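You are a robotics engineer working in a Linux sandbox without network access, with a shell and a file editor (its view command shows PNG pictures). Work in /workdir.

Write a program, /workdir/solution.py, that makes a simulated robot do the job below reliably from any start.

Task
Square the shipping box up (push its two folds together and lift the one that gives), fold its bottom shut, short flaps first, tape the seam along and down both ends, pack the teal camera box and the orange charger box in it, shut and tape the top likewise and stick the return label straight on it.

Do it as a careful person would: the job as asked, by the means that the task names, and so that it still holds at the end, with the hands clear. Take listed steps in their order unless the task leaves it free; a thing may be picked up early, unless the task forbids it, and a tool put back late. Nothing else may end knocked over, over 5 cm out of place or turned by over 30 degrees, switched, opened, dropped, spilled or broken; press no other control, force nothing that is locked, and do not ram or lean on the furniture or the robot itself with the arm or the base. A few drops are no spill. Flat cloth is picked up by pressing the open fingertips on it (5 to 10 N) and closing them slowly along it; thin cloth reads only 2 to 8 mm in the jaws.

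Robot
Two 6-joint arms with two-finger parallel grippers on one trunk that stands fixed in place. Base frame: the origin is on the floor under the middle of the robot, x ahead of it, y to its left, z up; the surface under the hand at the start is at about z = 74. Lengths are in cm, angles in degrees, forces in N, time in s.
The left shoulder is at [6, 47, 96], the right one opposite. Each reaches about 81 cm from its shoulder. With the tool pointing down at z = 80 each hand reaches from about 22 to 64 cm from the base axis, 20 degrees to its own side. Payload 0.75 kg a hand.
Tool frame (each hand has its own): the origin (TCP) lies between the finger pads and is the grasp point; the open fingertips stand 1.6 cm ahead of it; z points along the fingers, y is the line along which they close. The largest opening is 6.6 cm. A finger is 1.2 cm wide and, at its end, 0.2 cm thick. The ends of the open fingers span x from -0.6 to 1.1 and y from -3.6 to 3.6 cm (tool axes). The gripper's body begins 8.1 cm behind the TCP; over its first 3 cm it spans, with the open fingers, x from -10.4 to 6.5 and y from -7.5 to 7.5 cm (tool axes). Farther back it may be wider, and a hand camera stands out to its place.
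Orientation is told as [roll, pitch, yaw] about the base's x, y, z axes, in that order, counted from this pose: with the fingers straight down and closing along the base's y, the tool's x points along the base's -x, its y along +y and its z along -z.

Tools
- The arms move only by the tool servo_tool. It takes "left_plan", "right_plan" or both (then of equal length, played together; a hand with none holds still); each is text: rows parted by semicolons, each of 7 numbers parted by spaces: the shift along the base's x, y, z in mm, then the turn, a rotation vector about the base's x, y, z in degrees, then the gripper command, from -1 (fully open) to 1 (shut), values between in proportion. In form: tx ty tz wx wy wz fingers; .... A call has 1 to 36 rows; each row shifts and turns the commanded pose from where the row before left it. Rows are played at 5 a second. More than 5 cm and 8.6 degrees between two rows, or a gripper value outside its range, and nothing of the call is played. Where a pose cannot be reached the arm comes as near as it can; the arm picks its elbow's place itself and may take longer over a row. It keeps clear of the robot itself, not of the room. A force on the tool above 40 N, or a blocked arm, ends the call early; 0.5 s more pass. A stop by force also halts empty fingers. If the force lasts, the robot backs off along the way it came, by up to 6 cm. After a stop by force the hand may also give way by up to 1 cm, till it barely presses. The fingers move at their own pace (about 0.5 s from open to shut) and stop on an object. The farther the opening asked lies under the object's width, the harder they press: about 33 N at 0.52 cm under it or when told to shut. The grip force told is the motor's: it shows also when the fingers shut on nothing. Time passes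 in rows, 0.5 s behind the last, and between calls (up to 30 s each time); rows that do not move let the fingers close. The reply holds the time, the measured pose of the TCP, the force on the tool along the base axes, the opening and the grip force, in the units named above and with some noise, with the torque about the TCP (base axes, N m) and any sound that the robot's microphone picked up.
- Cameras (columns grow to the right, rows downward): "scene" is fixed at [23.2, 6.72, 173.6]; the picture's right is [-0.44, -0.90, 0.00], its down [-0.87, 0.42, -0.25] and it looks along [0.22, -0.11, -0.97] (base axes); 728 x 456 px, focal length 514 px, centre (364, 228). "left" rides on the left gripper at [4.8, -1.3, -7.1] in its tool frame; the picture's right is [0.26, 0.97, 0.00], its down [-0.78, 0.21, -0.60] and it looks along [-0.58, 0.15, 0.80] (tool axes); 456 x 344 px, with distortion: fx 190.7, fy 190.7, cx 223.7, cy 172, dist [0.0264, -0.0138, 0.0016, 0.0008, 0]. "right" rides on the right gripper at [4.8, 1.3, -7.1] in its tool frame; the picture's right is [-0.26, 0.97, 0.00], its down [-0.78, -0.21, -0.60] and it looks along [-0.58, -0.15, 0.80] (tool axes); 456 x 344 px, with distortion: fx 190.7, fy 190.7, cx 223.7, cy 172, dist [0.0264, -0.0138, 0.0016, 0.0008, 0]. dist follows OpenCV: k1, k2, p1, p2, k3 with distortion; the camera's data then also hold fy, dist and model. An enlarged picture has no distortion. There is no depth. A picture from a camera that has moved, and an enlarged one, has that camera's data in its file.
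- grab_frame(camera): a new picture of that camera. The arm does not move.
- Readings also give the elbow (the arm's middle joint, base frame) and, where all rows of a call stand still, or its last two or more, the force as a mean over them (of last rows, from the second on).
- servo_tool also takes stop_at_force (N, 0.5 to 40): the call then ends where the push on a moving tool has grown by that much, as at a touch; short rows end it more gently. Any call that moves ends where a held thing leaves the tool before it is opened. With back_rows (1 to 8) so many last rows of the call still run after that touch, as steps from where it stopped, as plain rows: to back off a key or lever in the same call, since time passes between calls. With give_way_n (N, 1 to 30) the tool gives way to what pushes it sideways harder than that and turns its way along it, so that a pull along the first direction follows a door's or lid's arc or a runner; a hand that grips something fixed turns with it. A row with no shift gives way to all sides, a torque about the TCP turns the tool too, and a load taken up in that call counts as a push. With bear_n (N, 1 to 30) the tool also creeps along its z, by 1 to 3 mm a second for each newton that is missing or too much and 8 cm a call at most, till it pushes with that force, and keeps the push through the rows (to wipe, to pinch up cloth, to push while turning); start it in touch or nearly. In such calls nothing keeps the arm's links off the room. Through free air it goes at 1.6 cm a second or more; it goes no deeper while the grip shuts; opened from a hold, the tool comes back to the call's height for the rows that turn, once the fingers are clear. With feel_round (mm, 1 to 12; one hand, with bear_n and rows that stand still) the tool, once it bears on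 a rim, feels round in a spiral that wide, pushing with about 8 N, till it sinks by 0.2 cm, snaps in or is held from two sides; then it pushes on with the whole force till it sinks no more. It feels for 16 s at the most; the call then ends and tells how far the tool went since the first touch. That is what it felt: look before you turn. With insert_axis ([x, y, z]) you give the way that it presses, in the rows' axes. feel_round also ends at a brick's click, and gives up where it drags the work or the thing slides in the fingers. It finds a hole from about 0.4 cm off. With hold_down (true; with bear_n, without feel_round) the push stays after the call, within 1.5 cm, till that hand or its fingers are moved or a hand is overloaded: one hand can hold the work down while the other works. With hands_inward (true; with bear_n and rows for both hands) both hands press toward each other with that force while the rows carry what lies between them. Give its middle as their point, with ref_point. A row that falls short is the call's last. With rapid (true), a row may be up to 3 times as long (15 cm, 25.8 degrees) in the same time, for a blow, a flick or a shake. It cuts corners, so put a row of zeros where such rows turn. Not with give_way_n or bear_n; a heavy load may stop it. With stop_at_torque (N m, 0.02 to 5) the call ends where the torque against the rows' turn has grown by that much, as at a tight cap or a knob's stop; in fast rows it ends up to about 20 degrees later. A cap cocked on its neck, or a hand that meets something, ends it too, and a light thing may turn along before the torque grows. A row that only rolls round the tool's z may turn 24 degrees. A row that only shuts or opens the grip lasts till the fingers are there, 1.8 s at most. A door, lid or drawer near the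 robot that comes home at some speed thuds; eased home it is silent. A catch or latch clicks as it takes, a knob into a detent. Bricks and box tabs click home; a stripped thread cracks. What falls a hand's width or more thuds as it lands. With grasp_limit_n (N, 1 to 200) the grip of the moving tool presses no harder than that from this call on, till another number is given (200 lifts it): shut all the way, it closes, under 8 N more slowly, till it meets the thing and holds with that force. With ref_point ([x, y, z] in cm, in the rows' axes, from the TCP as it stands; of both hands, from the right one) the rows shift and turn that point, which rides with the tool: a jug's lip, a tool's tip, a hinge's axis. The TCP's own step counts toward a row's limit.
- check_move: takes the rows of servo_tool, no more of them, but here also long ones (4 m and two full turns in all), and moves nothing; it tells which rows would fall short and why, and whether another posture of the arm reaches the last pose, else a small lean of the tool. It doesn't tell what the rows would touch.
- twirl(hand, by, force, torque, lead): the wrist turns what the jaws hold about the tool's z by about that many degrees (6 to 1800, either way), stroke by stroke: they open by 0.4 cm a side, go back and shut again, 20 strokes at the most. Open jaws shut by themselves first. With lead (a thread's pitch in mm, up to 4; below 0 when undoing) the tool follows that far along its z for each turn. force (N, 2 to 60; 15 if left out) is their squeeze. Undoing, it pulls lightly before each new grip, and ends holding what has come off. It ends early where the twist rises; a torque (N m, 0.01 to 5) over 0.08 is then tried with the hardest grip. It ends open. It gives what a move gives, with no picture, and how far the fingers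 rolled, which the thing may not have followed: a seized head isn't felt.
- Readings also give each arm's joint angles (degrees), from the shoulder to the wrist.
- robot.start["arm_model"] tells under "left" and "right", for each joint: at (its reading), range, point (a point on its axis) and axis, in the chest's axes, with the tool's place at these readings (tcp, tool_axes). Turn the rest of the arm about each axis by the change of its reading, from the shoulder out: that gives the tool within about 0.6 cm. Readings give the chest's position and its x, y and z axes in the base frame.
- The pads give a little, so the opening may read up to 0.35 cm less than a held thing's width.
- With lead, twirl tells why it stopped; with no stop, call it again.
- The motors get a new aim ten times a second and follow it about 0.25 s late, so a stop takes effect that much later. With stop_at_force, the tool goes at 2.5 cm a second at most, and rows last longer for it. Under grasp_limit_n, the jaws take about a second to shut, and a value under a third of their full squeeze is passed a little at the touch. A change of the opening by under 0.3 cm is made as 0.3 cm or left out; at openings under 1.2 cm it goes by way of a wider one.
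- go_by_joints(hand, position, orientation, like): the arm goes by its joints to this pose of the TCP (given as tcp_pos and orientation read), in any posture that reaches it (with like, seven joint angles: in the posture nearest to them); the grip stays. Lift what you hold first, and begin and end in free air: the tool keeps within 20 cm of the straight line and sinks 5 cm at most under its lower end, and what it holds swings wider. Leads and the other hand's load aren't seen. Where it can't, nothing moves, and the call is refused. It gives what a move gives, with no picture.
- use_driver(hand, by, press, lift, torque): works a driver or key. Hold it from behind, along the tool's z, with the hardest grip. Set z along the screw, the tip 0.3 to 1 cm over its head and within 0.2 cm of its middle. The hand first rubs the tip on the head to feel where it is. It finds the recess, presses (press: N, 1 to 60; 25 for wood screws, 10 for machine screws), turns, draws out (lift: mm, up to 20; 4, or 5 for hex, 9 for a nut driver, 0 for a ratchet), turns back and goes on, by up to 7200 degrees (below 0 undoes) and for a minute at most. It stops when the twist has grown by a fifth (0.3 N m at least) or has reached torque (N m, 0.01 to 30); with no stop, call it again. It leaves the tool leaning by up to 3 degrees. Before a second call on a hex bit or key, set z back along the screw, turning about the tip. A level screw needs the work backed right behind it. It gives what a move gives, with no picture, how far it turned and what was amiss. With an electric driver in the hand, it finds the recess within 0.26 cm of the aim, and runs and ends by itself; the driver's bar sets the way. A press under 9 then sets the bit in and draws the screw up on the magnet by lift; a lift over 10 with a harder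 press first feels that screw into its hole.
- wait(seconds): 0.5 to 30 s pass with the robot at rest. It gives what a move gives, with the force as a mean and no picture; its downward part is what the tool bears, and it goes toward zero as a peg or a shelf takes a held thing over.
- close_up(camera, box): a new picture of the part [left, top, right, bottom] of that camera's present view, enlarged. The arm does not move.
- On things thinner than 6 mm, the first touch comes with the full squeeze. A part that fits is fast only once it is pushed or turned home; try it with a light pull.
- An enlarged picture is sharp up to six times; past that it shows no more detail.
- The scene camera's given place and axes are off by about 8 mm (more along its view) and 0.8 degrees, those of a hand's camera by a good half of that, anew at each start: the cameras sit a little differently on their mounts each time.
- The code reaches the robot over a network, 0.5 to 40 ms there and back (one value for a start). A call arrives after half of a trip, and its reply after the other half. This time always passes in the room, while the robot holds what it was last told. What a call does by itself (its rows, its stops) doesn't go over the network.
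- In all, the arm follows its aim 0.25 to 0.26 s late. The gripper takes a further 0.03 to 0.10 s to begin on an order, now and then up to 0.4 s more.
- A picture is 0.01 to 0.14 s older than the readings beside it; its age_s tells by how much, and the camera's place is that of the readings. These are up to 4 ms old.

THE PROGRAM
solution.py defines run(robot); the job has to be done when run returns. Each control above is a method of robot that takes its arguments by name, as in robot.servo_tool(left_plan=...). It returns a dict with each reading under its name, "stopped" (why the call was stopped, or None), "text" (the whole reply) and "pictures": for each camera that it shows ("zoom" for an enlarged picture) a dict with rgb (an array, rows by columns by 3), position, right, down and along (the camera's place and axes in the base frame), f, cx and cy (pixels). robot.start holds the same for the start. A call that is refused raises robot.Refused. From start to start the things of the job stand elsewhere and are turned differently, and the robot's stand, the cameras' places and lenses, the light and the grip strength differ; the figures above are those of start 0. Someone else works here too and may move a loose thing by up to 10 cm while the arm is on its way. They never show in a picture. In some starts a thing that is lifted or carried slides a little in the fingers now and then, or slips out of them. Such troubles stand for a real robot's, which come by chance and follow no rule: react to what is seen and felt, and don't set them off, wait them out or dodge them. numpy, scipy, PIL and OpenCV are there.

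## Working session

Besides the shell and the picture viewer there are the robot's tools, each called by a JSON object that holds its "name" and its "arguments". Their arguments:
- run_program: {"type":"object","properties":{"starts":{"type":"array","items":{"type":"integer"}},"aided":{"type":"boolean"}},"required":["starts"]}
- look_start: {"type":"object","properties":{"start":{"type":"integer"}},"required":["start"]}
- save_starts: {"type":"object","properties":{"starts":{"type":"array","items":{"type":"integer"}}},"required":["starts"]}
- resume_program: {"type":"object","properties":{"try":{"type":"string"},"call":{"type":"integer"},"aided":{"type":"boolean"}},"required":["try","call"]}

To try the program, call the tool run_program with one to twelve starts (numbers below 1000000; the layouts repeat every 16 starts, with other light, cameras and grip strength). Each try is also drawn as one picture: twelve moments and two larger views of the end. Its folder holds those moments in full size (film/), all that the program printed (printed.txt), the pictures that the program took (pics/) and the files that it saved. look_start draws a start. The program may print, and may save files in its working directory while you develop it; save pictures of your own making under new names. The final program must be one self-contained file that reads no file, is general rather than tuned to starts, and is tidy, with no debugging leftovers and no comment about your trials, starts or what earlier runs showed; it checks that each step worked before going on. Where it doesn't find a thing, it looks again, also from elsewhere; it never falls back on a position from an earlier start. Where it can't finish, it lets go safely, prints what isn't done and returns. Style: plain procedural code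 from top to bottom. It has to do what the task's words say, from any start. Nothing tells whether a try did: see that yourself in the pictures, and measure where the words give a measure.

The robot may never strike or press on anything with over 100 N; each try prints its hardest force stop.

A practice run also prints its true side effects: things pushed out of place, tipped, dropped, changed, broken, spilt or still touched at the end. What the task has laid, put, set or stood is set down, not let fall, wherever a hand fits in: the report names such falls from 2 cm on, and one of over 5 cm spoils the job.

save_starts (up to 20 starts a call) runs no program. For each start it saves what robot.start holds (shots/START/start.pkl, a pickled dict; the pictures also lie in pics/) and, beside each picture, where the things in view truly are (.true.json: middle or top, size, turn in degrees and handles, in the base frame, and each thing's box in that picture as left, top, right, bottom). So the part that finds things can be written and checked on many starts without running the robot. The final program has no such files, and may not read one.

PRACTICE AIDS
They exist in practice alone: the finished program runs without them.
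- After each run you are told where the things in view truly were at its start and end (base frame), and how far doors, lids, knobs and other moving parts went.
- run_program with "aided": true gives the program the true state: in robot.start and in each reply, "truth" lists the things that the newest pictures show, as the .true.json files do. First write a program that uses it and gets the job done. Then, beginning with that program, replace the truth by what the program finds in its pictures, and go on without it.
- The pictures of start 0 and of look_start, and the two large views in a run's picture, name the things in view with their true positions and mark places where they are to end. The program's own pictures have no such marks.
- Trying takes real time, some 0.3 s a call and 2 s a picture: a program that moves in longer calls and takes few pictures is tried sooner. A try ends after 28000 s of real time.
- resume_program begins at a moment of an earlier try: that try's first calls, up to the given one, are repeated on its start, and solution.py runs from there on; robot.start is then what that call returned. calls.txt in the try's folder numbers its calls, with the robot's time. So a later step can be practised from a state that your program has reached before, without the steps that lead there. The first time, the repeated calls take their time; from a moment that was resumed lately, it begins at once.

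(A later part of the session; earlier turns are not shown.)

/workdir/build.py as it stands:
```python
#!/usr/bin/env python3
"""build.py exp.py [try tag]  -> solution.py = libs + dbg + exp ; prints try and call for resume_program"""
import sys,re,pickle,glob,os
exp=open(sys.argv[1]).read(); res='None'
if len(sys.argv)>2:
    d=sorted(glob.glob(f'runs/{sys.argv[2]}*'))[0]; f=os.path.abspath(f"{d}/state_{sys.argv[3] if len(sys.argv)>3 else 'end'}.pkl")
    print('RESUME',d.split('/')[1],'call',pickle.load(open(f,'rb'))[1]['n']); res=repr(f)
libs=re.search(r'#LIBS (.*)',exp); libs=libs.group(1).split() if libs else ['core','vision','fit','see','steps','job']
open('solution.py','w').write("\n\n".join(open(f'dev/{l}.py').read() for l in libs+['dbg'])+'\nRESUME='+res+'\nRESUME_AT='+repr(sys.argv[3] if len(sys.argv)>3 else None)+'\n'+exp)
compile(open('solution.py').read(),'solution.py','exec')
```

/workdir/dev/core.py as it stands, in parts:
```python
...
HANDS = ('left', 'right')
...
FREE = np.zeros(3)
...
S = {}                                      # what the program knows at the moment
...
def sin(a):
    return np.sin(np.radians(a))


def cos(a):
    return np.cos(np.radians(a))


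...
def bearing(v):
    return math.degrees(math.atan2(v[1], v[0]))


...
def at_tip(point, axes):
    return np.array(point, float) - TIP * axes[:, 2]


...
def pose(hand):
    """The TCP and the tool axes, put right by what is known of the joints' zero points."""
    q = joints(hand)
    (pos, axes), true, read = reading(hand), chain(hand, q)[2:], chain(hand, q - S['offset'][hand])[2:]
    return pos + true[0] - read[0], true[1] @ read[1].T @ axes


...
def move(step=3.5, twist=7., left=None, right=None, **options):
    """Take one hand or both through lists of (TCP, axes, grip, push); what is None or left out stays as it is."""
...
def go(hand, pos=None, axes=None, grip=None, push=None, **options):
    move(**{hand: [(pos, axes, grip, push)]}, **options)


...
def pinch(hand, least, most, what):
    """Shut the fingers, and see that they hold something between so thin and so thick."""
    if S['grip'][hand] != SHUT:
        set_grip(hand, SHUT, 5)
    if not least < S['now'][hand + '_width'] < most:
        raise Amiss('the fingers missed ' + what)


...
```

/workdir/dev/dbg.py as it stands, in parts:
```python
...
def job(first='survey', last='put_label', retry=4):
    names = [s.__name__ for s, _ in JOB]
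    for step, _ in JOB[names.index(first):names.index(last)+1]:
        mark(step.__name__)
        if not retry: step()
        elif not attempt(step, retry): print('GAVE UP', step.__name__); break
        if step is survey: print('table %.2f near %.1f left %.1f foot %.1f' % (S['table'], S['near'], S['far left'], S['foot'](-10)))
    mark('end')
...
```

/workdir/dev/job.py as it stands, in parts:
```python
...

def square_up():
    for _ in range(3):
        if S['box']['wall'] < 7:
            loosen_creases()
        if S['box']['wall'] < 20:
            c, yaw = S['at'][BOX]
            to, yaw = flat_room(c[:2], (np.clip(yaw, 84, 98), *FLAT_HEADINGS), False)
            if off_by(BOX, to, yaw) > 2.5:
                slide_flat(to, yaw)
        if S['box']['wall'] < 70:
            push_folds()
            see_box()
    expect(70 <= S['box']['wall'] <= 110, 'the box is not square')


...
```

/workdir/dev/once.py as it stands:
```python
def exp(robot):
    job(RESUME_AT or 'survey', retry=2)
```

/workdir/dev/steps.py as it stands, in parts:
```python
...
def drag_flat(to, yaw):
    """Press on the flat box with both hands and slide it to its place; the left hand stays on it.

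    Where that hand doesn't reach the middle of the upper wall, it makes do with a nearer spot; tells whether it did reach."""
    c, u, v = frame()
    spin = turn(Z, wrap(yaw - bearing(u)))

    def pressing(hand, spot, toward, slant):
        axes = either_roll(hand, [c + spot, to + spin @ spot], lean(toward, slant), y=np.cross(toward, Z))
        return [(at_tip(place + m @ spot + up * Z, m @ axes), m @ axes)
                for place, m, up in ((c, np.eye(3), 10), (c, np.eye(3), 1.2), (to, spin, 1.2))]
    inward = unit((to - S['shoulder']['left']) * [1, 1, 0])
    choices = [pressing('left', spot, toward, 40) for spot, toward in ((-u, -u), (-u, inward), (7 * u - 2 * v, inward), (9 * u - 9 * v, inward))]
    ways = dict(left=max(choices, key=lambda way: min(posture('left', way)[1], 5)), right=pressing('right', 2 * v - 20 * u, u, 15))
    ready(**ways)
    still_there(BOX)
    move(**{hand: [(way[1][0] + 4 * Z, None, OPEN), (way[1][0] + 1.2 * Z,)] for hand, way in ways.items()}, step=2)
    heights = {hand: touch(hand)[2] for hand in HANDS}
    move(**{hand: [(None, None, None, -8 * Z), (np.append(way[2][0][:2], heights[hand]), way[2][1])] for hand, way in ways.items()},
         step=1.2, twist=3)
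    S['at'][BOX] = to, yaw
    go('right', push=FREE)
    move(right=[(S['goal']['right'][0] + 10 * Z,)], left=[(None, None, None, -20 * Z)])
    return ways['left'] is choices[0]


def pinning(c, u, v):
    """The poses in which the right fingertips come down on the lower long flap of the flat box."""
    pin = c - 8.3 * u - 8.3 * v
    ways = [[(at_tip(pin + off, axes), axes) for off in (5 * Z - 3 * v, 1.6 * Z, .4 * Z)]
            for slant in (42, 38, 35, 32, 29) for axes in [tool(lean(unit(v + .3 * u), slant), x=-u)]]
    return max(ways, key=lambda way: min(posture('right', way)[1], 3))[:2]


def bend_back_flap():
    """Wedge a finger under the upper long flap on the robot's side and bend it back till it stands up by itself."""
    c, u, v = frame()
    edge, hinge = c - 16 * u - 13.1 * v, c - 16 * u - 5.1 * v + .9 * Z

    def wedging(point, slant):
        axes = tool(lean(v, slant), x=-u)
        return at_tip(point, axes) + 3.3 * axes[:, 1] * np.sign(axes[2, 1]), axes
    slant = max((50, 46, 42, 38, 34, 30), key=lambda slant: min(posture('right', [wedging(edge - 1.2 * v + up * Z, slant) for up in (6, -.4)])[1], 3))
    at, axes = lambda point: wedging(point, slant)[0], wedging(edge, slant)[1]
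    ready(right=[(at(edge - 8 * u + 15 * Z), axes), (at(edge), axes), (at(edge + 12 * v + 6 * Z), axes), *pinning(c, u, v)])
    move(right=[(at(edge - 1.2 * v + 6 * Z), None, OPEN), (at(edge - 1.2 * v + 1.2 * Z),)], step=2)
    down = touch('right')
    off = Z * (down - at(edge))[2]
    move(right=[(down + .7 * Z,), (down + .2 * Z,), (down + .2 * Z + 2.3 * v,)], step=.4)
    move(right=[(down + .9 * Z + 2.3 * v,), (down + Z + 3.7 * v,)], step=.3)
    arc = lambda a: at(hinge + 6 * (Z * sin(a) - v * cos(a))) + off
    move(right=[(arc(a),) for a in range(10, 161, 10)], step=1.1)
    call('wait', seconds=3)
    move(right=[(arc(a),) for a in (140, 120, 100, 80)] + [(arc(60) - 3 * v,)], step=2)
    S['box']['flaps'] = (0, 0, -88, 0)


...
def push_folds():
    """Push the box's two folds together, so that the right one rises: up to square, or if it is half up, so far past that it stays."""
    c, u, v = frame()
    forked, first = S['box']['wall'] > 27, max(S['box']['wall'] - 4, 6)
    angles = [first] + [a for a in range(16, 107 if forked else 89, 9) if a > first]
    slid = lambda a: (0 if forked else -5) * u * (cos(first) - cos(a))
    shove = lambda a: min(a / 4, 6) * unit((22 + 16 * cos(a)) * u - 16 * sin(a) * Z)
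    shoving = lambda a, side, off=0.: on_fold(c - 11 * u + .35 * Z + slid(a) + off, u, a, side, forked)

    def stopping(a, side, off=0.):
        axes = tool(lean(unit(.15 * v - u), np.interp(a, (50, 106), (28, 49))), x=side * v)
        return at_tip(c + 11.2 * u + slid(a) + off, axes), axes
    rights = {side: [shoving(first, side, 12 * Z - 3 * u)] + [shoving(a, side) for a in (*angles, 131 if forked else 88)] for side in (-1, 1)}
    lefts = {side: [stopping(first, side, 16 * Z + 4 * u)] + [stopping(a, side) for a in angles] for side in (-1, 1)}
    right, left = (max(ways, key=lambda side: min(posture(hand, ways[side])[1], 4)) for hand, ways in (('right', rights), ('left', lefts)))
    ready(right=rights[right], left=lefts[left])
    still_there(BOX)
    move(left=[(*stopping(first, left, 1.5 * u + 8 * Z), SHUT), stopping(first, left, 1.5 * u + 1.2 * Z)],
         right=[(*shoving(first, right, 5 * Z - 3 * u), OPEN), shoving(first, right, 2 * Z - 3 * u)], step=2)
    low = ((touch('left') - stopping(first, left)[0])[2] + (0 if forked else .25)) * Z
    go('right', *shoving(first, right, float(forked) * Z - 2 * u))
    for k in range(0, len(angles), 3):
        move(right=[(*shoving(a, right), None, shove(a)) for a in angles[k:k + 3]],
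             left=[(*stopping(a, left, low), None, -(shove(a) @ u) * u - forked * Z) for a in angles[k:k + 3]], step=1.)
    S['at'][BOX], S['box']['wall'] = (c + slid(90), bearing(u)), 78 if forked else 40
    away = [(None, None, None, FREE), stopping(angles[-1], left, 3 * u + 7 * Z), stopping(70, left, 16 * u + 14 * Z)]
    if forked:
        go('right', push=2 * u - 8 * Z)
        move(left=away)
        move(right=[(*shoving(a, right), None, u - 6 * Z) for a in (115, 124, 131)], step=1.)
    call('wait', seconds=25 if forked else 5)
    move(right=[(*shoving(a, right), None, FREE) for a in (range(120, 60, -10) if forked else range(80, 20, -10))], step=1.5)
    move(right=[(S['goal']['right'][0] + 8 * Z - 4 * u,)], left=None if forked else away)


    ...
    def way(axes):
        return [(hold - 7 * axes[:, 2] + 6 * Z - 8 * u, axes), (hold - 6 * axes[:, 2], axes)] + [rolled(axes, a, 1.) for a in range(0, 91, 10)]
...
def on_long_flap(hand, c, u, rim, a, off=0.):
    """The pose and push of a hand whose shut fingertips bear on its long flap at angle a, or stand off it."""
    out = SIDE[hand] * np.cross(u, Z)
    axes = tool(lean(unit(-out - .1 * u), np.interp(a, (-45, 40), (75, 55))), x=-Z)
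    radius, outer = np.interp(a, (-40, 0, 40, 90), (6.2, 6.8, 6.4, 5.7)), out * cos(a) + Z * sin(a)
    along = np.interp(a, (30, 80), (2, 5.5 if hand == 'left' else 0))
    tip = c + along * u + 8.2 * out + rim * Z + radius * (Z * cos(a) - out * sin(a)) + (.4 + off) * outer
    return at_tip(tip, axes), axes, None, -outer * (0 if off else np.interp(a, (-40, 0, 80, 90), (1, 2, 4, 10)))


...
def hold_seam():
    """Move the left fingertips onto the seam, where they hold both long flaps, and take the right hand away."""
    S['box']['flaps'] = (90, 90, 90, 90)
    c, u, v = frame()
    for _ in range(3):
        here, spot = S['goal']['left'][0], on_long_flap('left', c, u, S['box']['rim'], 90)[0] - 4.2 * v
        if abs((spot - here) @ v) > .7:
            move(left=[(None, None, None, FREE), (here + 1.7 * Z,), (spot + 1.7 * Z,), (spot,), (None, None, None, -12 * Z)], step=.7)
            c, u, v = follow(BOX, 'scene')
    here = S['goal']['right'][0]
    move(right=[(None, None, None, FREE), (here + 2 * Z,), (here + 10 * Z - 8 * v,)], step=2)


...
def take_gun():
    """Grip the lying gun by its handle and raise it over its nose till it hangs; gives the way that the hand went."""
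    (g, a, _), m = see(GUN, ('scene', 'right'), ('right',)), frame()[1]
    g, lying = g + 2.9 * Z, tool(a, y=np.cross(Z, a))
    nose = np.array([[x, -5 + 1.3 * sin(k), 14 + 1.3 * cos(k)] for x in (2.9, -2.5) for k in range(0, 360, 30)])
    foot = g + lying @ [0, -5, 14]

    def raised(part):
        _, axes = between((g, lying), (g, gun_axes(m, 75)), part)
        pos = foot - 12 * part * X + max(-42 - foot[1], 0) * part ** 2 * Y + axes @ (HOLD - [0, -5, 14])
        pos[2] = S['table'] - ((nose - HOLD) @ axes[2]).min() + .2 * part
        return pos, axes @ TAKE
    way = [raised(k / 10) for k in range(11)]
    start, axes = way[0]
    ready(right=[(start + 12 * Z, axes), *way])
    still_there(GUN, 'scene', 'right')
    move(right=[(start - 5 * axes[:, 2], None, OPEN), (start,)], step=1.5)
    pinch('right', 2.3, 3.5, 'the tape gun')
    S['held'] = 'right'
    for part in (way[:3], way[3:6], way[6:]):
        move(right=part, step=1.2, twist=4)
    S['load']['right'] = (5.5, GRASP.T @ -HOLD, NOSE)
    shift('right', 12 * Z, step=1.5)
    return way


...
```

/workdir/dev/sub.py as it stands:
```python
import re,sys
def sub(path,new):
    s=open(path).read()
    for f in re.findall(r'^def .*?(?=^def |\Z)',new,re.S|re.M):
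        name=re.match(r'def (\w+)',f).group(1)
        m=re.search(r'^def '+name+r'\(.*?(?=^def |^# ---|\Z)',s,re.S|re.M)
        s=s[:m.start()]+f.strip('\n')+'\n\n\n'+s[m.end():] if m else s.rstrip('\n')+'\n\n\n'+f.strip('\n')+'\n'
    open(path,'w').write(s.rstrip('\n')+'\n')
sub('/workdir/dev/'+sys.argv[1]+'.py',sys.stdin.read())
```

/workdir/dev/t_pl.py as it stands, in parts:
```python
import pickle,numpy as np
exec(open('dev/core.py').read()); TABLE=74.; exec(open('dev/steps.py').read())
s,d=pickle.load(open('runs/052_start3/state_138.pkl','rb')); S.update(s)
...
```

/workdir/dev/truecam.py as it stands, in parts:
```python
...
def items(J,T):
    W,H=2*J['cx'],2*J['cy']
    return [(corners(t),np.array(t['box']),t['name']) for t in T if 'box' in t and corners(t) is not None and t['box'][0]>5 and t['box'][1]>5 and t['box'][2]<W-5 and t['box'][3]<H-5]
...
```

```bash
cd /workdir; for s in 19 4 11 14; do echo == $s; grep -E "saw shipping|MARK" runs/114_start$s/log.txt | sed -n '/square_up/,/stand_box/p' | cut -c1-150; done; ./t 114_start9 0 400 lr | grep -E "drag_flat" | tail -8 | cut -c1-220
```

```text
== 19
MARK square_up 155 t=268
[186] saw shipping slr 37.5 -8.0 93 q=0.27/0.90 w56 f0 0 -90 0 | T c=37.6 -8.3 74.2 yaw=-87 tilt=0 bF=1 bK=-89 bR=-0 tK=1 tR=1 wK=121 wL=59 wR=59
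[219] saw shipping slr 37.2 -8.2 93 q=0.25/0.98 w76 f0 0 -84 0 | T c=37.2 -8.2 74.2 yaw=-87 tilt=0 bF=1 bK=-85 tK=1 tR=1 wK=103 wL=77 wR=77
MARK stand_box 219 t=401
== 4
MARK square_up 227 t=378
[256] saw shipping slr 43.0 -9.5 96 q=0.28/0.95 w40 f0 0 -75 0 | T c=42.3 -9.6 74.2 yaw=-84 tilt=0 bF=1 bK=-76 bR=1 wK=141 wL=39 wR=39
[286] saw shipping slr 43.6 -10.3 97 q=0.25/1.00 w80 f0 0 -75 0 | T c=42.7 -10.3 74.2 yaw=-83 tilt=0 bF=1 bK=-74 bR=1 tR=1 wK=101 wL=79 wR=79
MARK stand_box 286 t=507
== 11
MARK square_up 264 t=411
[294] saw shipping slr 41.7 -12.9 92 q=0.30/0.95 w48 f0 0 -87 0 | T c=42.0 -12.9 74.2 yaw=-88 tilt=0 bK=-85 wK=133 wL=47 wR=47
[325] saw shipping slr 41.1 -13.0 92 q=0.30/0.96 w76 f0 0 -84 0 | T c=41.4 -13.3 74.2 yaw=-88 tilt=0 bF=1 bK=-83 tR=1 wK=103 wL=77 wR=77
MARK stand_box 325 t=541
== 14
MARK square_up 154 t=259
[184] saw shipping slr 42.1 -9.4 98 q=0.27/0.86 w38 f0 0 -84 0 | T c=42.6 -9.1 74.2 yaw=-82 tilt=0 bF=1 bK=-85 wK=142 wL=38 wR=38
[217] saw shipping slr 42.0 -10.4 98 q=0.24/0.81 w80 f0 0 -81 0 | T c=42.2 -9.8 74.2 yaw=-82 tilt=0 bF=1 bK=-80 tR=1 wK=101 wL=79 wR=79
MARK stand_box 217 t=389
182 drag_flat:1801 |L p=38.6 -10.3 77.8 e=0.2 0.2 -0.2 F=-9 11 6 w=6.6 |R p=43.1 -30.6 78.4 e=0.1 -0.1 0.1 F=2 1 4 w=6.6  
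198 drag_flat:1801 |L p=39.3 -10.0 77.3 e=-1.2 -1.0 -0.0 F=-10 6 14 w=6.54 |R p=42.9 -30.3 77.1 e=0.4 -0.9 0.2 F=2 -5 13 w=6.53  ||39.5 -11.2 74.2 y-85 t0 wL=2
199 drag_flat:1801 |R p=43.0 -30.1 77.1 e=0.5 -0.7 0.3 F=0 -2 1 w=6.58  ||39.5 -11.1 74.2 y-85 t0 wL=2
200 drag_flat:1801 |L p=39.3 -9.9 77.2 e=-1.2 -1.0 -0.1 F=-2 -4 27 w=6.54 |R p=42.6 -29.5 86.7 e=0.1 -0.0 -0.2 F=-0 0 -6 w=6.6  
239 drag_flat:1801 |L p=38.8 -10.2 77.9 e=-0.1 -0.0 -0.0 F=-9 12 5 w=6.6 |R p=42.8 -30.3 78.4 e=0.0 0.1 0.1 F=3 1 4 w=6.6  
255 drag_flat:1801 |L p=39.4 -10.0 77.3 e=-1.1 -1.0 0.1 F=-9 7 12 w=6.56 |R p=42.7 -30.1 77.0 e=0.2 -0.7 0.2 F=3 -2 12 w=6.52  ||39.9 -10.9 74.3 y-86 t0 wL=2
256 drag_flat:1801 |L p=39.4 -9.9 77.3 e=-1.1 -1.0 -0.0 F=-10 6 14 w=6.54 |R p=42.8 -30.0 77.2 e=0.3 -0.5 0.3 F=3 -2 2 w=6.6  ||39.9 -10.9 74.2 y-86 t0 wL=2
257 drag_flat:1801 |L p=39.4 -9.9 77.2 e=-1.1 -0.9 -0.1 F=1 -5 26 w=6.54 |R p=42.6 -29.7 86.7 e=0.1 -0.3 -0.1 F=-1 -1 -7 w=6.6  
```

```bash
cd /workdir; python3 - <<'E'
import re
p='dev/steps.py'; s=open(p).read()
def rep(a,b,n=1):
    global s
    assert s.count(a)>=1,a
    s=s.replace(a,b)
rep("pinch('right', 2.3, 3.5, 'the tape gun')","pinch('right', 1.8, 2.8, 'the tape gun')")
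rep("""    radius, outer = np.interp(a, (-40, 0, 40, 90), (6.2, 6.8, 6.4, 5.7)), out * cos(a) + Z * sin(a)
""","""    radius = np.interp(a, (-40, 0, 40, 90), (6.2, 6.8, 6.4, 5.7) if hand == 'left' else (6.2, 6.5, 5.7, 4.3))
    outer = out * cos(a) + Z * sin(a)
""")
rep("+ (.4 + off) * outer\n    return at_tip(tip, axes), axes, None, -outer * (0 if off else np.interp(a, (-40, 0, 80, 90), (1, 2, 4, 10)))",
    "+ (np.interp(a, (40, 90), (.4, .75)) + off) * outer\n    return at_tip(tip, axes), axes, None, -outer * (0 if off else np.interp(a, (-40, 0, 80, 90), (1, 2, 4, 6)))")
rep("""            move(left=[(None, None, None, FREE), (here + 1.7 * Z,), (spot + 1.7 * Z,), (spot,), (None, None, None, -12 * Z)], step=.7)
""","""            move(left=[(here + 1.1 * Z, None, None, FREE), (spot + 1.1 * Z,), (spot, None, None, -5 * Z)], step=.5)
""")
rep("""    move(right=[(None, None, None, FREE), (here + 2 * Z,), (here + 10 * Z - 8 * v,)], step=2)
""","""    move(right=[(here + .7 * Z - v, None, None, FREE), (here + 3 * Z - 4 * v,), (here + 10 * Z - 8 * v,)], step=1.5)
    go('left', push=-10 * Z)
""")
# wedge
rep("max((50, 46, 42, 38, 34, 30), key","max(range(50, 21, -4), key")
rep("""    move(right=[(down + .7 * Z,), (down + .2 * Z,), (down + .2 * Z + 2.3 * v,)], step=.4)
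""","""    go('right', down + .8 * Z)
    for ahead in (0, .6, 1.2, 1.8, 2.3):
        creep('right', down + .42 * Z + ahead * v, Z)
""")
rep("for slant in (42, 38, 35, 32, 29) for axes","for slant in (42, 38, 35, 32, 29, 26, 23) for axes")
# drag
rep("""    move(**{hand: [(None, None, None, -8 * Z), (np.append(way[2][0][:2], heights[hand]), way[2][1])] for hand, way in ways.items()},
         step=1.2, twist=3)
""","""    ends = {hand: np.append(way[2][0][:2], heights[hand]) for hand, way in ways.items()}
    move(**{hand: [(None, None, None, -8 * Z), (ends[hand], way[2][1])] for hand, way in ways.items()}, step=1.2, twist=3)
    for _ in range(3):
        lags = {hand: (ends[hand] - pose(hand)[0]) * [1, 1, 0] for hand in HANDS}
        if max(map(np.linalg.norm, lags.values())) > .5:
            move(**{hand: [(S['goal'][hand][0] + .8 * lags[hand],)] for hand in HANDS}, step=.5)
    for hand in HANDS:
        go(hand, (S['goal'][hand][0] + ends[hand]) / 2)
""")
# folds
rep("range(16, 107 if forked else 89, 9)","range(16, 107 if forked else 80, 9)")
rep("for a in (*angles, 131 if forked else 88)]","for a in (*angles, 131 if forked else 79)]")
rep("(c + slid(90), bearing(u)), 78 if forked else 40","(c + slid(79), bearing(u)), 78 if forked else 38")
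rep("else range(80, 20, -10))","else range(70, 19, -10))")
open(p,'w').write(s)
p='dev/job.py'; s=open(p).read()
rep("def square_up():\n    for _ in range(3):","def square_up():\n    for _ in range(4):")
open(p,'w').write(s)
E
python3 dev/sub.py core <<'E'
def creep(hand, pos, way):
    """Take a short step to pos, allowing along this way for half of what the hand has been off its last goal."""
    go(hand, pos + way * np.clip(.6 * (S['goal'][hand][0] - pose(hand)[0]) @ way, -.3, .3), step=.4)
E
grep -n "def creep" -A4 dev/core.py
```

```text
385:def creep(hand, pos, way):
386-    """Take a short step to pos, allowing along this way for half of what the hand has been off its last goal."""
387-    go(hand, pos + way * np.clip(.6 * (S['goal'][hand][0] - pose(hand)[0]) @ way, -.3, .3), step=.4)
```

```bash
cd /workdir; python3 - <<'E'
p='dev/steps.py'; s=open(p).read()
a="""    for hand in HANDS:
        go(hand, (S['goal'][hand][0] + ends[hand]) / 2)
"""
assert a in s
s=s.replace(a,"""    move(**{hand: [((S['goal'][hand][0] + ends[hand]) / 2,)] for hand in HANDS})
""")
open(p,'w').write(s)
E
python3 dev/sub.py core <<'E'
def creep(hand, pos, way):
    """Take a short step to pos, allowing along this way for what the hand has been off its last goal."""
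    go(hand, pos + way * np.clip(.8 * (S['goal'][hand][0] - pose(hand)[0]) @ way, -.3, .3), step=.4)
E
python3 build.py dev/once.py; ./d 3 4 8 9 2 13
```

```text
 3 t=1099  [0] tape True [(8, 0), (17, 0), (11, 0)] grip 30  [0] tape True [(8, 0), (17, 0), (11, 0)] grip 30  slide_flat/  
 4 t=1118  [0] tape True [(8, 0), (17, 0), (11, 0)] grip 30  [0] tape True [(8, 0), (17, 0), (11, 0)] grip 30  slide_flat/ crack_walls/bend_back_flap: R body 17.4; crack_walls/bend_back_flap/creep: R body 17.5;  
 8 t=1192  [0] tape True [(8, 0), (17, 0), (11, 0)] grip 30  [0] tape True [(8, 0), (17, 0), (11, 0)] grip 30  slide_flat/ slide_flat/ crack_walls/bend_back_flap: R body 17.3; crack_walls/bend_back_flap/creep: R body 17.3; crack_walls: R body 16.2; stand_up: right LIMIT5 -5.6;  
 9 t=1137  [0] tape True [(8, 0), (17, 0), (11, 0)] grip 30  [0] tape True [(8, 0), (17, 0), (11, 0)] grip 30  slide_flat/ crack_walls/bend_back_flap: R body 17.7; crack_walls: R body 17.5; slide_flat/ push_folds: R gun 0.1; stand_up/ready: R wall -67.9; turn_over: L label 0.4; spread_long_flaps/pinch_long_flaps: L other arm 1.3; spread_long_flaps/pinch_long_flaps: R other arm 1.6; spread_long_flaps: right fast -37.6 
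 2 t=1161  [0] tape True [(8, 0), (17, 0), (11, 0)] grip 30  [0] tape True [(8, 0), (17, 0), (11, 0)] grip 30  set_aside/move_item: L label 0.7; slide_flat/ slide_flat/ crack_walls/bend_back_flap: R body 17.3; crack_walls/bend_back_flap/creep: R body 17.4; stand_up: right LIMIT5 -0.8; turn_over: L label 0.5 
 13 t=1168  [0] tape True [(8, 0), (17, 0), (11, 0)] grip 30  [0] tape True [(8, 0), (17, 0), (11, 0)] grip 30  slide_flat/ slide_flat/ push_folds: L table 0.2 
```

{"name": "run_program", "arguments": {"starts": [19,4,24,25,2,13], "aided": true}}

```text
start 19: the program ran to its end; ended at 899 s after 446 calls; force stops 0; side effects: parcel front bottom is still touched; picture: runs/115_start19/film.png
truly, at the start (base frame, cm): shipping box middle [41.5, 0.0, 74.2], turned -70.0 degrees; teal camera box middle [47.2, 26.9, 76.1], turned -158.0 degrees; shipping box inside top [37.3, -1.5, 82.3], turned -70.0 degrees; orange charger box middle [33.0, 24.6, 75.7], turned 14.0 degrees; return label middle [61.4, 30.5, 81.5], turned -112.0 degrees; shipping box left bottom flap middle [32.3, -0.1, 74.8], turned to 0.0 degrees (shut 90.0, open 0.0); label feeder middle [63.8, 29.5, 77.7], turned -112.0 degrees; shipping box front bottom flap middle [32.9, -3.1, 74.2], turned to 0.0 degrees (shut 90.0, open 0.0); shipping box left wall middle [40.5, 2.8, 74.8], turned to 2.0 degrees (shut 90.0, open 0.0); shipping box left top flap middle [48.7, 5.8, 74.8], turned to 0.0 degrees (shut 90.0, open 0.0); shipping box back bottom flap middle [38.3, -18.2, 75.1], turned to 0.0 degrees (shut 90.0, open 0.0); shipping box front top flap middle [50.1, 3.0, 74.2], turned to 0.0 degrees (shut 90.0, open 0.0); shipping box back wall middle [46.9, -15.1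, 75.1], turned to 178.0 degrees (shut 90.0, open 0.0); shipping box back top flap middle [55.5, -12.0, 75.1], turned to 0.0 degrees (shut 90.0, open 0.0)
truly, at the end (base frame, cm): shipping box middle [44.6, -20.6, 87.1], turned -1.0 degrees; teal camera box middle [47.2, 26.9, 76.1], turned -158.0 degrees; shipping box inside top [44.8, -12.4, 91.6], turned -1.0 degrees; orange charger box middle [35.9, 28.2, 75.7], turned 92.0 degrees; return label middle [61.4, 30.5, 81.5], turned -112.0 degrees; shipping box left bottom flap middle [37.6, -12.2, 91.8], turned to 90.1 degrees (shut 90.0, open 0.0); shipping box front bottom flap middle [44.7, -16.5, 92.1], turned to 90.3 degrees (shut 90.0, open 0.0); shipping box back bottom flap middle [44.8, -8.3, 92.2], turned to 90.2 degrees (shut 90.0, open 0.0); shipping box left wall middle [33.6, -12.1, 87.1], turned to 90.5 degrees (shut 90.0, open 0.0); shipping box back wall middle [44.9, -4.2, 87.1], turned to 89.5 degrees (shut 90.0, open 0.0); shipping box right bottom flap middle [51.9, -12.6, 91.7], turned to 90.9 degrees (shut 90.0, open 0.0); shipping box left top flap middle [33.6, -12.1, 78.4], turned to -0.1 degrees (shut 90.0, open 0.0); shipping box front top flap middle [44.6, -20.0, 78.0], turned to 7.3 degrees (shut 90.0, open 0.0); shipping box back top flap middle [44.9, -4.3, 78.0], turned to 1.2 degrees (shut 90.0, open 0.0); red tape gun middle [51.2, -45.0, 76.9], turned 16.0 degrees; shipping box leaflet middle [77.7, -13.2, 87.3], turned -90.0 degrees
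truly, parts that move: shipping box left bottom flap turns from 90 (shut) to 0 (open) degrees: 0 at the start, -2.5 to 139.7 on the way, 90.1 at the end; shipping box front bottom flap turns from 90 (shut) to 0 (open) degrees: 0 at the start, 0 to 90.3 on the way, 90.3 at the end; shipping box left wall turns from 90 (shut) to 0 (open) degrees: 2 at the start, 2 to 134.9 on the way, 90.5 at the end; shipping box left top flap turns from 90 (shut) to 0 (open) degrees: 0 at the start, -0.1 to 0 on the way, -0.1 at the end; shipping box back bottom flap turns from 90 (shut) to 0 (open) degrees: 0 at the start, -152.6 to 90.3 on the way, 90.2 at the end; shipping box front top flap turns from 90 (shut) to 0 (open) degrees: 0 at the start, -0.7 to 16.4 on the way, 7.3 at the end; shipping box back wall turns from 90 (shut) to 0 (open) degrees: 178 at the start, 45.1 to 178 on the way, 89.5 at the end; shipping box back top flap turns from 90 (shut) to 0 (open) degrees: 0 at the start, 0 to 5.4 on the way, 1.2 at the end

start 4: the program ran to its end; ended at 909 s after 449 calls; force stops 0; side effects: parcel front bottom is still touched; picture: runs/115_start4/film.png
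truly, at the start (base frame, cm): shipping box middle [43.7, -8.9, 74.2], turned -76.0 degrees; teal camera box middle [43.5, 23.1, 76.1], turned -25.0 degrees; shipping box inside top [39.4, -10.0, 82.3], turned -76.0 degrees; orange charger box middle [36.5, 12.0, 75.7], turned 94.0 degrees; return label middle [58.2, 16.6, 81.5], turned -87.0 degrees; shipping box left bottom flap middle [34.5, -8.1, 74.8], turned to 0.0 degrees (shut 90.0, open 0.0); label feeder middle [60.8, 16.7, 77.7], turned -87.0 degrees; shipping box front bottom flap middle [34.8, -11.1, 74.2], turned to 0.0 degrees (shut 90.0, open 0.0); shipping box left wall middle [43.0, -6.0, 74.8], turned to 2.0 degrees (shut 90.0, open 0.0); shipping box left top flap middle [51.5, -3.9, 74.8], turned to 0.0 degrees (shut 90.0, open 0.0); shipping box back bottom flap middle [38.7, -26.7, 75.1], turned to 0.0 degrees (shut 90.0, open 0.0); shipping box front top flap middle [52.6, -6.8, 74.2], turned to 0.0 degrees (shut 90.0, open 0.0); shipping box back wall middle [47.5, -24.5, 75.1], turned to 178.0 degrees (shut 90.0, open 0.0); shipping box back top flap middle [56.4, -22.3, 75.1], turned to 0.0 degrees (shut 90.0, open 0.0)
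truly, at the end (base frame, cm): shipping box middle [41.2, -21.6, 87.1], turned -5.0 degrees; teal camera box middle [35.7, 27.7, 76.1], turned -90.0 degrees; shipping box inside top [42.0, -13.4, 91.6], turned -5.0 degrees; orange charger box middle [43.6, 27.8, 75.7], turned 90.0 degrees; return label middle [58.2, 16.6, 81.5], turned -87.0 degrees; shipping box left bottom flap middle [34.9, -12.8, 91.8], turned to 90.0 degrees (shut 90.0, open 0.0); shipping box front bottom flap middle [41.6, -17.5, 92.1], turned to 90.3 degrees (shut 90.0, open 0.0); shipping box back bottom flap middle [42.4, -9.3, 92.2], turned to 90.1 degrees (shut 90.0, open 0.0); shipping box left wall middle [30.9, -12.4, 87.1], turned to 89.8 degrees (shut 90.0, open 0.0); shipping box back wall middle [42.8, -5.3, 87.1], turned to 90.2 degrees (shut 90.0, open 0.0); shipping box right bottom flap middle [49.1, -14.1, 91.8], turned to 90.0 degrees (shut 90.0, open 0.0); shipping box left top flap middle [30.8, -12.3, 78.4], turned to -0.2 degrees (shut 90.0, open 0.0); shipping box right wall middle [53.1, -14.4, 87.1], turned to 89.8 degrees (shut 90.0, open 0.0); shipping box front top flap middle [41.3, -20.9, 78.0], turned to 8.9 degrees (shut 90.0, open 0.0); shipping box back top flap middle [42.8, -5.2, 78.0], turned to -0.1 degrees (shut 90.0, open 0.0); shipping box right top flap middle [53.1, -14.4, 78.4], turned to 0.8 degrees (shut 90.0, open 0.0)
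truly, parts that move: shipping box left bottom flap turns from 90 (shut) to 0 (open) degrees: 0 at the start, 0 to 145.4 on the way, 90 at the end; shipping box front bottom flap turns from 90 (shut) to 0 (open) degrees: 0 at the start, -2.1 to 90.3 on the way, 90.3 at the end; shipping box left wall turns from 90 (shut) to 0 (open) degrees: 2 at the start, 2 to 135 on the way, 89.8 at the end; shipping box left top flap turns from 90 (shut) to 0 (open) degrees: 0 at the start, -0.3 to 0 on the way, -0.2 at the end; shipping box back bottom flap turns from 90 (shut) to 0 (open) degrees: 0 at the start, -154.4 to 90.3 on the way, 90.1 at the end; shipping box front top flap turns from 90 (shut) to 0 (open) degrees: 0 at the start, -2 to 17.3 on the way, 8.9 at the end; shipping box back wall turns from 90 (shut) to 0 (open) degrees: 178 at the start, 45 to 178 on the way, 90.2 at the end; shipping box back top flap turns from 90 (shut) to 0 (open) degrees: 0 at the start, -0.7 to 4.5 on the way, -0.1 at the end

start 24: the program ran to its end; ended at 435 s after 273 calls; force stops 0; side effects: parcel left is still touched; picture: runs/115_start24/film.png
truly, at the start (base frame, cm): shipping box middle [41.5, -21.5, 74.2], turned -90.0 degrees; teal camera box middle [39.5, 7.5, 76.1], turned -90.0 degrees; shipping box inside top [37.0, -21.5, 82.3], turned -90.0 degrees; orange charger box middle [31.6, 2.5, 75.7], turned -109.0 degrees; return label middle [53.9, 7.5, 81.5], turned -90.0 degrees; shipping box back wall middle [41.5, -37.5, 75.1], turned to 178.0 degrees (shut 90.0, open 0.0); shipping box back top flap middle [50.6, -37.5, 75.1], turned to 0.0 degrees (shut 90.0, open 0.0); shipping box back bottom flap middle [32.4, -37.5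, 75.1], turned to 0.0 degrees (shut 90.0, open 0.0); label feeder middle [56.5, 7.5, 77.7], turned -90.0 degrees; red tape gun middle [44.5, -60.5, 76.9], turned 10.0 degrees; shipping box left bottom flap middle [32.8, -18.5, 74.8], turned to 0.0 degrees (shut 90.0, open 0.0); shipping box front top flap middle [50.6, -21.5, 74.2], turned to 0.0 degrees (shut 90.0, open 0.0); shipping box left wall middle [41.5, -18.5, 74.8], turned to 2.0 degrees (shut 90.0, open 0.0); shipping box left top flap middle [50.2, -18.5, 74.8], turned to 0.0 degrees (shut 90.0, open 0.0); shipping box front bottom flap middle [32.4, -21.5, 74.2], turned to 0.0 degrees (shut 90.0, open 0.0); shipping box leaflet middle [73.5, -25.5, 87.3], turned -90.0 degrees
truly, at the end (base frame, cm): shipping box middle [37.9, -10.6, 74.2], turned -71.0 degrees; teal camera box middle [36.9, 28.2, 76.1], turned -89.0 degrees; shipping box inside top [33.7, -12.1, 82.3], turned -71.0 degrees; orange charger box middle [45.3, 28.6, 75.7], turned -89.0 degrees; return label middle [53.9, 7.5, 81.5], turned -90.0 degrees; shipping box left wall middle [37.0, -7.8, 74.8], turned to 2.0 degrees (shut 90.0, open 0.0); shipping box back bottom flap middle [34.5, -28.7, 75.1], turned to 0.0 degrees (shut 90.0, open 0.0); shipping box left top flap middle [45.2, -5.0, 74.8], turned to 0.0 degrees (shut 90.0, open 0.0); shipping box front top flap middle [46.6, -7.7, 74.2], turned to 0.1 degrees (shut 90.0, open 0.0); shipping box left bottom flap middle [28.7, -10.6, 74.8], turned to 0.1 degrees (shut 90.0, open 0.0); shipping box front bottom flap middle [29.3, -13.6, 74.2], turned to 0.1 degrees (shut 90.0, open 0.0); shipping box back wall middle [43.1, -25.8, 75.1], turned to 178.0 degrees (shut 90.0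, open 0.0); shipping box back top flap middle [51.7, -22.8, 75.1], turned to 0.0 degrees (shut 90.0, open 0.0); label feeder middle [56.5, 7.5, 77.7], turned -90.0 degrees; red tape gun middle [44.5, -60.5, 76.9], turned 10.0 degrees; shipping box leaflet middle [73.5, -25.5, 87.3], turned -90.0 degrees
truly, parts that move: shipping box back wall turns from 90 (shut) to 0 (open) degrees: 178 at the start, 178 to 178 on the way, 178 at the end; shipping box back top flap turns from 90 (shut) to 0 (open) degrees: 0 at the start, 0 to 0 on the way, 0 at the end; shipping box back bottom flap turns from 90 (shut) to 0 (open) degrees: 0 at the start, 0 to 0 on the way, 0 at the end; shipping box left bottom flap turns from 90 (shut) to 0 (open) degrees: 0 at the start, 0 to 0.3 on the way, 0.1 at the end; shipping box front top flap turns from 90 (shut) to 0 (open) degrees: 0 at the start, 0 to 0.1 on the way, 0.1 at the end; shipping box left wall turns from 90 (shut) to 0 (open) degrees: 2 at the start, 2 to 2 on the way, 2 at the end; shipping box left top flap turns from 90 (shut) to 0 (open) degrees: 0 at the start, 0 to 0 on the way, 0 at the end; shipping box front bottom flap turns from 90 (shut) to 0 (open) degrees: 0 at the start, 0 to 0.2 on the way, 0.1 at the end

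start 25: the program ran to its end; ended at 778 s after 393 calls; force stops 0; side effects: none; picture: runs/115_start25/film.png
truly, at the start (base frame, cm): shipping box middle [36.7, -11.5, 74.2], turned -85.0 degrees; teal camera box middle [40.5, 18.5, 76.1], turned -85.0 degrees; shipping box inside top [32.2, -11.9, 82.3], turned -85.0 degrees; orange charger box middle [29.1, 12.0, 75.7], turned 62.0 degrees; return label middle [50.8, 15.1, 81.5], turned -116.0 degrees; shipping box left wall middle [36.4, -8.5, 74.8], turned to 2.0 degrees (shut 90.0, open 0.0); shipping box left bottom flap middle [27.7, -9.3, 74.8], turned to 0.0 degrees (shut 90.0, open 0.0); shipping box front bottom flap middle [27.6, -12.3, 74.2], turned to 0.0 degrees (shut 90.0, open 0.0); shipping box left top flap middle [45.1, -7.8, 74.8], turned to 0.0 degrees (shut 90.0, open 0.0); shipping box front top flap middle [45.8, -10.7, 74.2], turned to 0.0 degrees (shut 90.0, open 0.0); shipping box back wall middle [38.1, -27.4, 75.1], turned to 178.0 degrees (shut 90.0, open 0.0); shipping box back bottom flap middle [29.0, -28.2, 75.1], turned to 0.0 degrees (shut 90.0, open 0.0); label feeder middle [53.1, 14.0, 77.7], turned -116.0 degrees; shipping box back top flap middle [47.2, -26.6, 75.1], turned to 0.0 degrees (shut 90.0, open 0.0); shipping box leaflet middle [65.9, -16.7, 87.3], turned -90.0 degrees; red tape gun middle [44.9, -47.2, 76.9], turned 1.0 degrees
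truly, at the end (base frame, cm): shipping box middle [48.7, -37.2, 87.1], turned 40.0 degrees; teal camera box middle [36.7, 27.9, 76.1], turned -90.0 degrees; shipping box inside top [43.5, -31.0, 91.6], turned 40.0 degrees; orange charger box middle [44.6, 33.0, 75.7], turned -90.0 degrees; return label middle [50.8, 15.1, 81.5], turned -116.0 degrees; shipping box back bottom flap middle [39.1, -24.7, 96.2], turned to 7.8 degrees (shut 90.0, open 0.0); shipping box back wall middle [38.7, -24.3, 87.1], turned to 92.4 degrees (shut 90.0, open 0.0); shipping box right bottom flap middle [49.1, -26.1, 91.6], turned to 92.7 degrees (shut 90.0, open 0.0); shipping box left bottom flap middle [38.4, -35.5, 91.8], turned to 89.5 degrees (shut 90.0, open 0.0); shipping box back top flap middle [38.7, -24.3, 78.0], turned to -0.4 degrees (shut 90.0, open 0.0); shipping box front bottom flap middle [46.6, -34.7, 94.6], turned to 53.4 degrees (shut 90.0, open 0.0); shipping box left wall middle [35.1, -37.9, 87.1], turned to 87.6 degrees (shut 90.0, open 0.0); shipping box right top flap middle [52.2, -23.6, 78.4], turned to 1.5 degrees (shut 90.0, open 0.0); shipping box left top flap middle [35.1, -37.9, 78.4], turned to -0.0 degrees (shut 90.0, open 0.0); shipping box front top flap middle [48.5, -37.0, 78.0], turned to 4.9 degrees (shut 90.0, open 0.0); shipping box leaflet middle [66.3, -16.5, 87.3], turned -89.0 degrees
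truly, parts that move: shipping box left wall turns from 90 (shut) to 0 (open) degrees: 2 at the start, 2 to 130.7 on the way, 87.6 at the end; shipping box left bottom flap turns from 90 (shut) to 0 (open) degrees: 0 at the start, -0.7 to 139 on the way, 89.5 at the end; shipping box front bottom flap turns from 90 (shut) to 0 (open) degrees: 0 at the start, -2.5 to 90.4 on the way, 53.4 at the end; shipping box left top flap turns from 90 (shut) to 0 (open) degrees: 0 at the start, -0.1 to 0 on the way, -0 at the end; shipping box front top flap turns from 90 (shut) to 0 (open) degrees: 0 at the start, -0.6 to 14.7 on the way, 4.9 at the end; shipping box back wall turns from 90 (shut) to 0 (open) degrees: 178 at the start, 49.3 to 178 on the way, 92.4 at the end; shipping box back bottom flap turns from 90 (shut) to 0 (open) degrees: 0 at the start, -146.3 to 33.8 on the way, 7.8 at the end; shipping box back top flap turns from 90 (shut) to 0 (open) degrees: 0 at the start, -3.5 to 6.5 on the way, -0.4 at the end

start 2: the program ran to its end; ended at 140 s after 70 calls; force stops 2, the hardest at 58 N; side effects: return label is still touched; picture: runs/115_start2/film.png
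truly, at the start (base frame, cm): shipping box middle [46.9, -13.6, 74.2], turned -74.0 degrees; teal camera box middle [41.2, 13.5, 76.1], turned 98.0 degrees; shipping box inside top [42.6, -14.8, 82.3], turned -74.0 degrees; orange charger box middle [32.4, 10.2, 75.7], turned 99.0 degrees; return label middle [51.9, 14.9, 81.5], turned -114.0 degrees; shipping box front bottom flap middle [38.1, -16.1, 74.2], turned to 0.0 degrees (shut 90.0, open 0.0); shipping box left bottom flap middle [37.7, -13.1, 74.8], turned to 0.0 degrees (shut 90.0, open 0.0); shipping box back bottom flap middle [42.5, -31.5, 75.1], turned to 0.0 degrees (shut 90.0, open 0.0); shipping box left wall middle [46.1, -10.7, 74.8], turned to 2.0 degrees (shut 90.0, open 0.0); shipping box back wall middle [51.3, -28.9, 75.1], turned to 178.0 degrees (shut 90.0, open 0.0); shipping box left top flap middle [54.5, -8.2, 74.8], turned to 0.0 degrees (shut 90.0, open 0.0); shipping box front top flap middle [55.7, -11.0, 74.2], turned to 0.0 degrees (shut 90.0, open 0.0); shipping box back top flap middle [60.1, -26.4, 75.1], turned to 0.0 degrees (shut 90.0, open 0.0); label feeder middle [54.2, 13.9, 77.7], turned -114.0 degrees
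truly, at the end (base frame, cm): shipping box middle [46.9, -13.6, 74.2], turned -74.0 degrees; teal camera box middle [41.2, 13.5, 76.1], turned 98.0 degrees; shipping box inside top [42.6, -14.8, 82.3], turned -74.0 degrees; orange charger box middle [32.4, 10.2, 75.7], turned 99.0 degrees; return label middle [51.9, 14.9, 81.5], turned -114.0 degrees; label feeder middle [54.3, 13.9, 77.7], turned -114.0 degrees; shipping box left wall middle [46.1, -10.7, 74.8], turned to 2.0 degrees (shut 90.0, open 0.0); shipping box left top flap middle [54.5, -8.2, 74.8], turned to 0.0 degrees (shut 90.0, open 0.0); shipping box left bottom flap middle [37.7, -13.1, 74.8], turned to 0.0 degrees (shut 90.0, open 0.0); shipping box front top flap middle [55.7, -11.0, 74.2], turned to 0.0 degrees (shut 90.0, open 0.0); shipping box front bottom flap middle [38.1, -16.1, 74.2], turned to 0.0 degrees (shut 90.0, open 0.0); shipping box back bottom flap middle [42.5, -31.5, 75.1], turned to 0.0 degrees (shut 90.0, open 0.0); shipping box back wall middle [51.3, -28.9, 75.1], turned to 178.0 degrees (shut 90.0, open 0.0); shipping box back top flap middle [60.1, -26.4, 75.1], turned to 0.0 degrees (shut 90.0, open 0.0)
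truly, parts that move: shipping box front bottom flap turns from 90 (shut) to 0 (open) degrees: 0 at the start, 0 to 0 on the way, 0 at the end; shipping box left bottom flap turns from 90 (shut) to 0 (open) degrees: 0 at the start, 0 to 0 on the way, 0 at the end; shipping box back bottom flap turns from 90 (shut) to 0 (open) degrees: 0 at the start, 0 to 0 on the way, 0 at the end; shipping box left wall turns from 90 (shut) to 0 (open) degrees: 2 at the start, 2 to 2 on the way, 2 at the end; shipping box back wall turns from 90 (shut) to 0 (open) degrees: 178 at the start, 178 to 178 on the way, 178 at the end; shipping box left top flap turns from 90 (shut) to 0 (open) degrees: 0 at the start, 0 to 0 on the way, 0 at the end; shipping box front top flap turns from 90 (shut) to 0 (open) degrees: 0 at the start, 0 to 0 on the way, 0 at the end; shipping box back top flap turns from 90 (shut) to 0 (open) degrees: 0 at the start, 0 to 0 on the way, 0 at the end

start 13: the program ran to its end; ended at 849 s after 441 calls; force stops 0; side effects: parcel front bottom is still touched; parcel back bottom is still touched; picture: runs/115_start13/film.png
truly, at the start (base frame, cm): teal camera box middle [46.2, 13.9, 76.1], turned 179.0 degrees; shipping box inside top [45.3, -10.2, 82.3], turned -94.0 degrees; orange charger box middle [33.9, 19.7, 75.7], turned -175.0 degrees; return label middle [61.1, 14.5, 81.5], turned -89.0 degrees; shipping box left bottom flap middle [41.2, -6.9, 74.8], turned to 0.0 degrees (shut 90.0, open 0.0); shipping box front bottom flap middle [40.6, -9.9, 74.2], turned to 0.0 degrees (shut 90.0, open 0.0); shipping box back bottom flap middle [39.5, -25.8, 75.1], turned to 0.0 degrees (shut 90.0, open 0.0); shipping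 box left wall middle [50.0, -7.5, 74.8], turned to 2.0 degrees (shut 90.0, open 0.0); shipping box back wall middle [48.6, -26.4, 75.1], turned to 178.0 degrees (shut 90.0, open 0.0); label feeder middle [63.7, 14.5, 77.7], turned -89.0 degrees; shipping box left top flap middle [58.7, -8.1, 74.8], turned to 0.0 degrees (shut 90.0, open 0.0); shipping box front top flap middle [58.9, -11.1, 74.2], turned to 0.0 degrees (shut 90.0, open 0.0)
truly, at the end (base frame, cm): shipping box middle [42.6, -24.1, 87.3], turned 21.0 degrees; teal camera box middle [44.1, 28.5, 76.1], turned -91.0 degrees; shipping box inside top [39.6, -16.5, 91.7], turned 21.0 degrees; orange charger box middle [36.5, 28.9, 75.7], turned -91.0 degrees; return label middle [61.1, 14.5, 81.5], turned -89.0 degrees; shipping box left bottom flap middle [33.3, -19.1, 91.9], turned to 89.1 degrees (shut 90.0, open 0.0); shipping box front bottom flap middle [41.3, -20.6, 93.9], turned to 66.5 degrees (shut 90.0, open 0.0); shipping box back bottom flap middle [38.4, -11.6, 94.6], turned to 53.1 degrees (shut 90.0, open 0.0); shipping box left wall middle [29.5, -20.4, 87.2], turned to 87.7 degrees (shut 90.0, open 0.0); shipping box right bottom flap middle [46.5, -13.6, 91.6], turned to 93.1 degrees (shut 90.0, open 0.0); shipping box back wall middle [37.3, -8.7, 87.1], turned to 92.3 degrees (shut 90.0, open 0.0); shipping box right wall middle [50.4, -12.3, 87.2], turned to 87.7 degrees (shut 90.0, open 0.0); shipping box left top flap middle [29.6, -20.5, 78.5], turned to -0.1 degrees (shut 90.0, open 0.0); shipping box front top flap middle [42.6, -24.1, 78.2], turned to 2.3 degrees (shut 90.0, open 0.0); shipping box back top flap middle [37.5, -9.2, 78.0], turned to 6.8 degrees (shut 90.0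, open 0.0); red tape gun middle [49.6, -49.2, 76.9], turned 13.0 degrees
truly, parts that move: shipping box left bottom flap turns from 90 (shut) to 0 (open) degrees: 0 at the start, -1.3 to 144.9 on the way, 89.1 at the end; shipping box front bottom flap turns from 90 (shut) to 0 (open) degrees: 0 at the start, -1.5 to 90.4 on the way, 66.5 at the end; shipping box back bottom flap turns from 90 (shut) to 0 (open) degrees: 0 at the start, -155.4 to 90.3 on the way, 53.1 at the end; shipping box left wall turns from 90 (shut) to 0 (open) degrees: 2 at the start, 2 to 133.3 on the way, 87.7 at the end; shipping box back wall turns from 90 (shut) to 0 (open) degrees: 178 at the start, 46.7 to 178 on the way, 92.3 at the end; shipping box left top flap turns from 90 (shut) to 0 (open) degrees: 0 at the start, -0.2 to 0 on the way, -0.1 at the end; shipping box front top flap turns from 90 (shut) to 0 (open) degrees: 0 at the start, -0.8 to 10.3 on the way, 2.3 at the end; shipping box back top flap turns from 90 (shut) to 0 (open) degrees: 0 at the start, -0.8 to 7.1 on the way, 6.8 at the end
```

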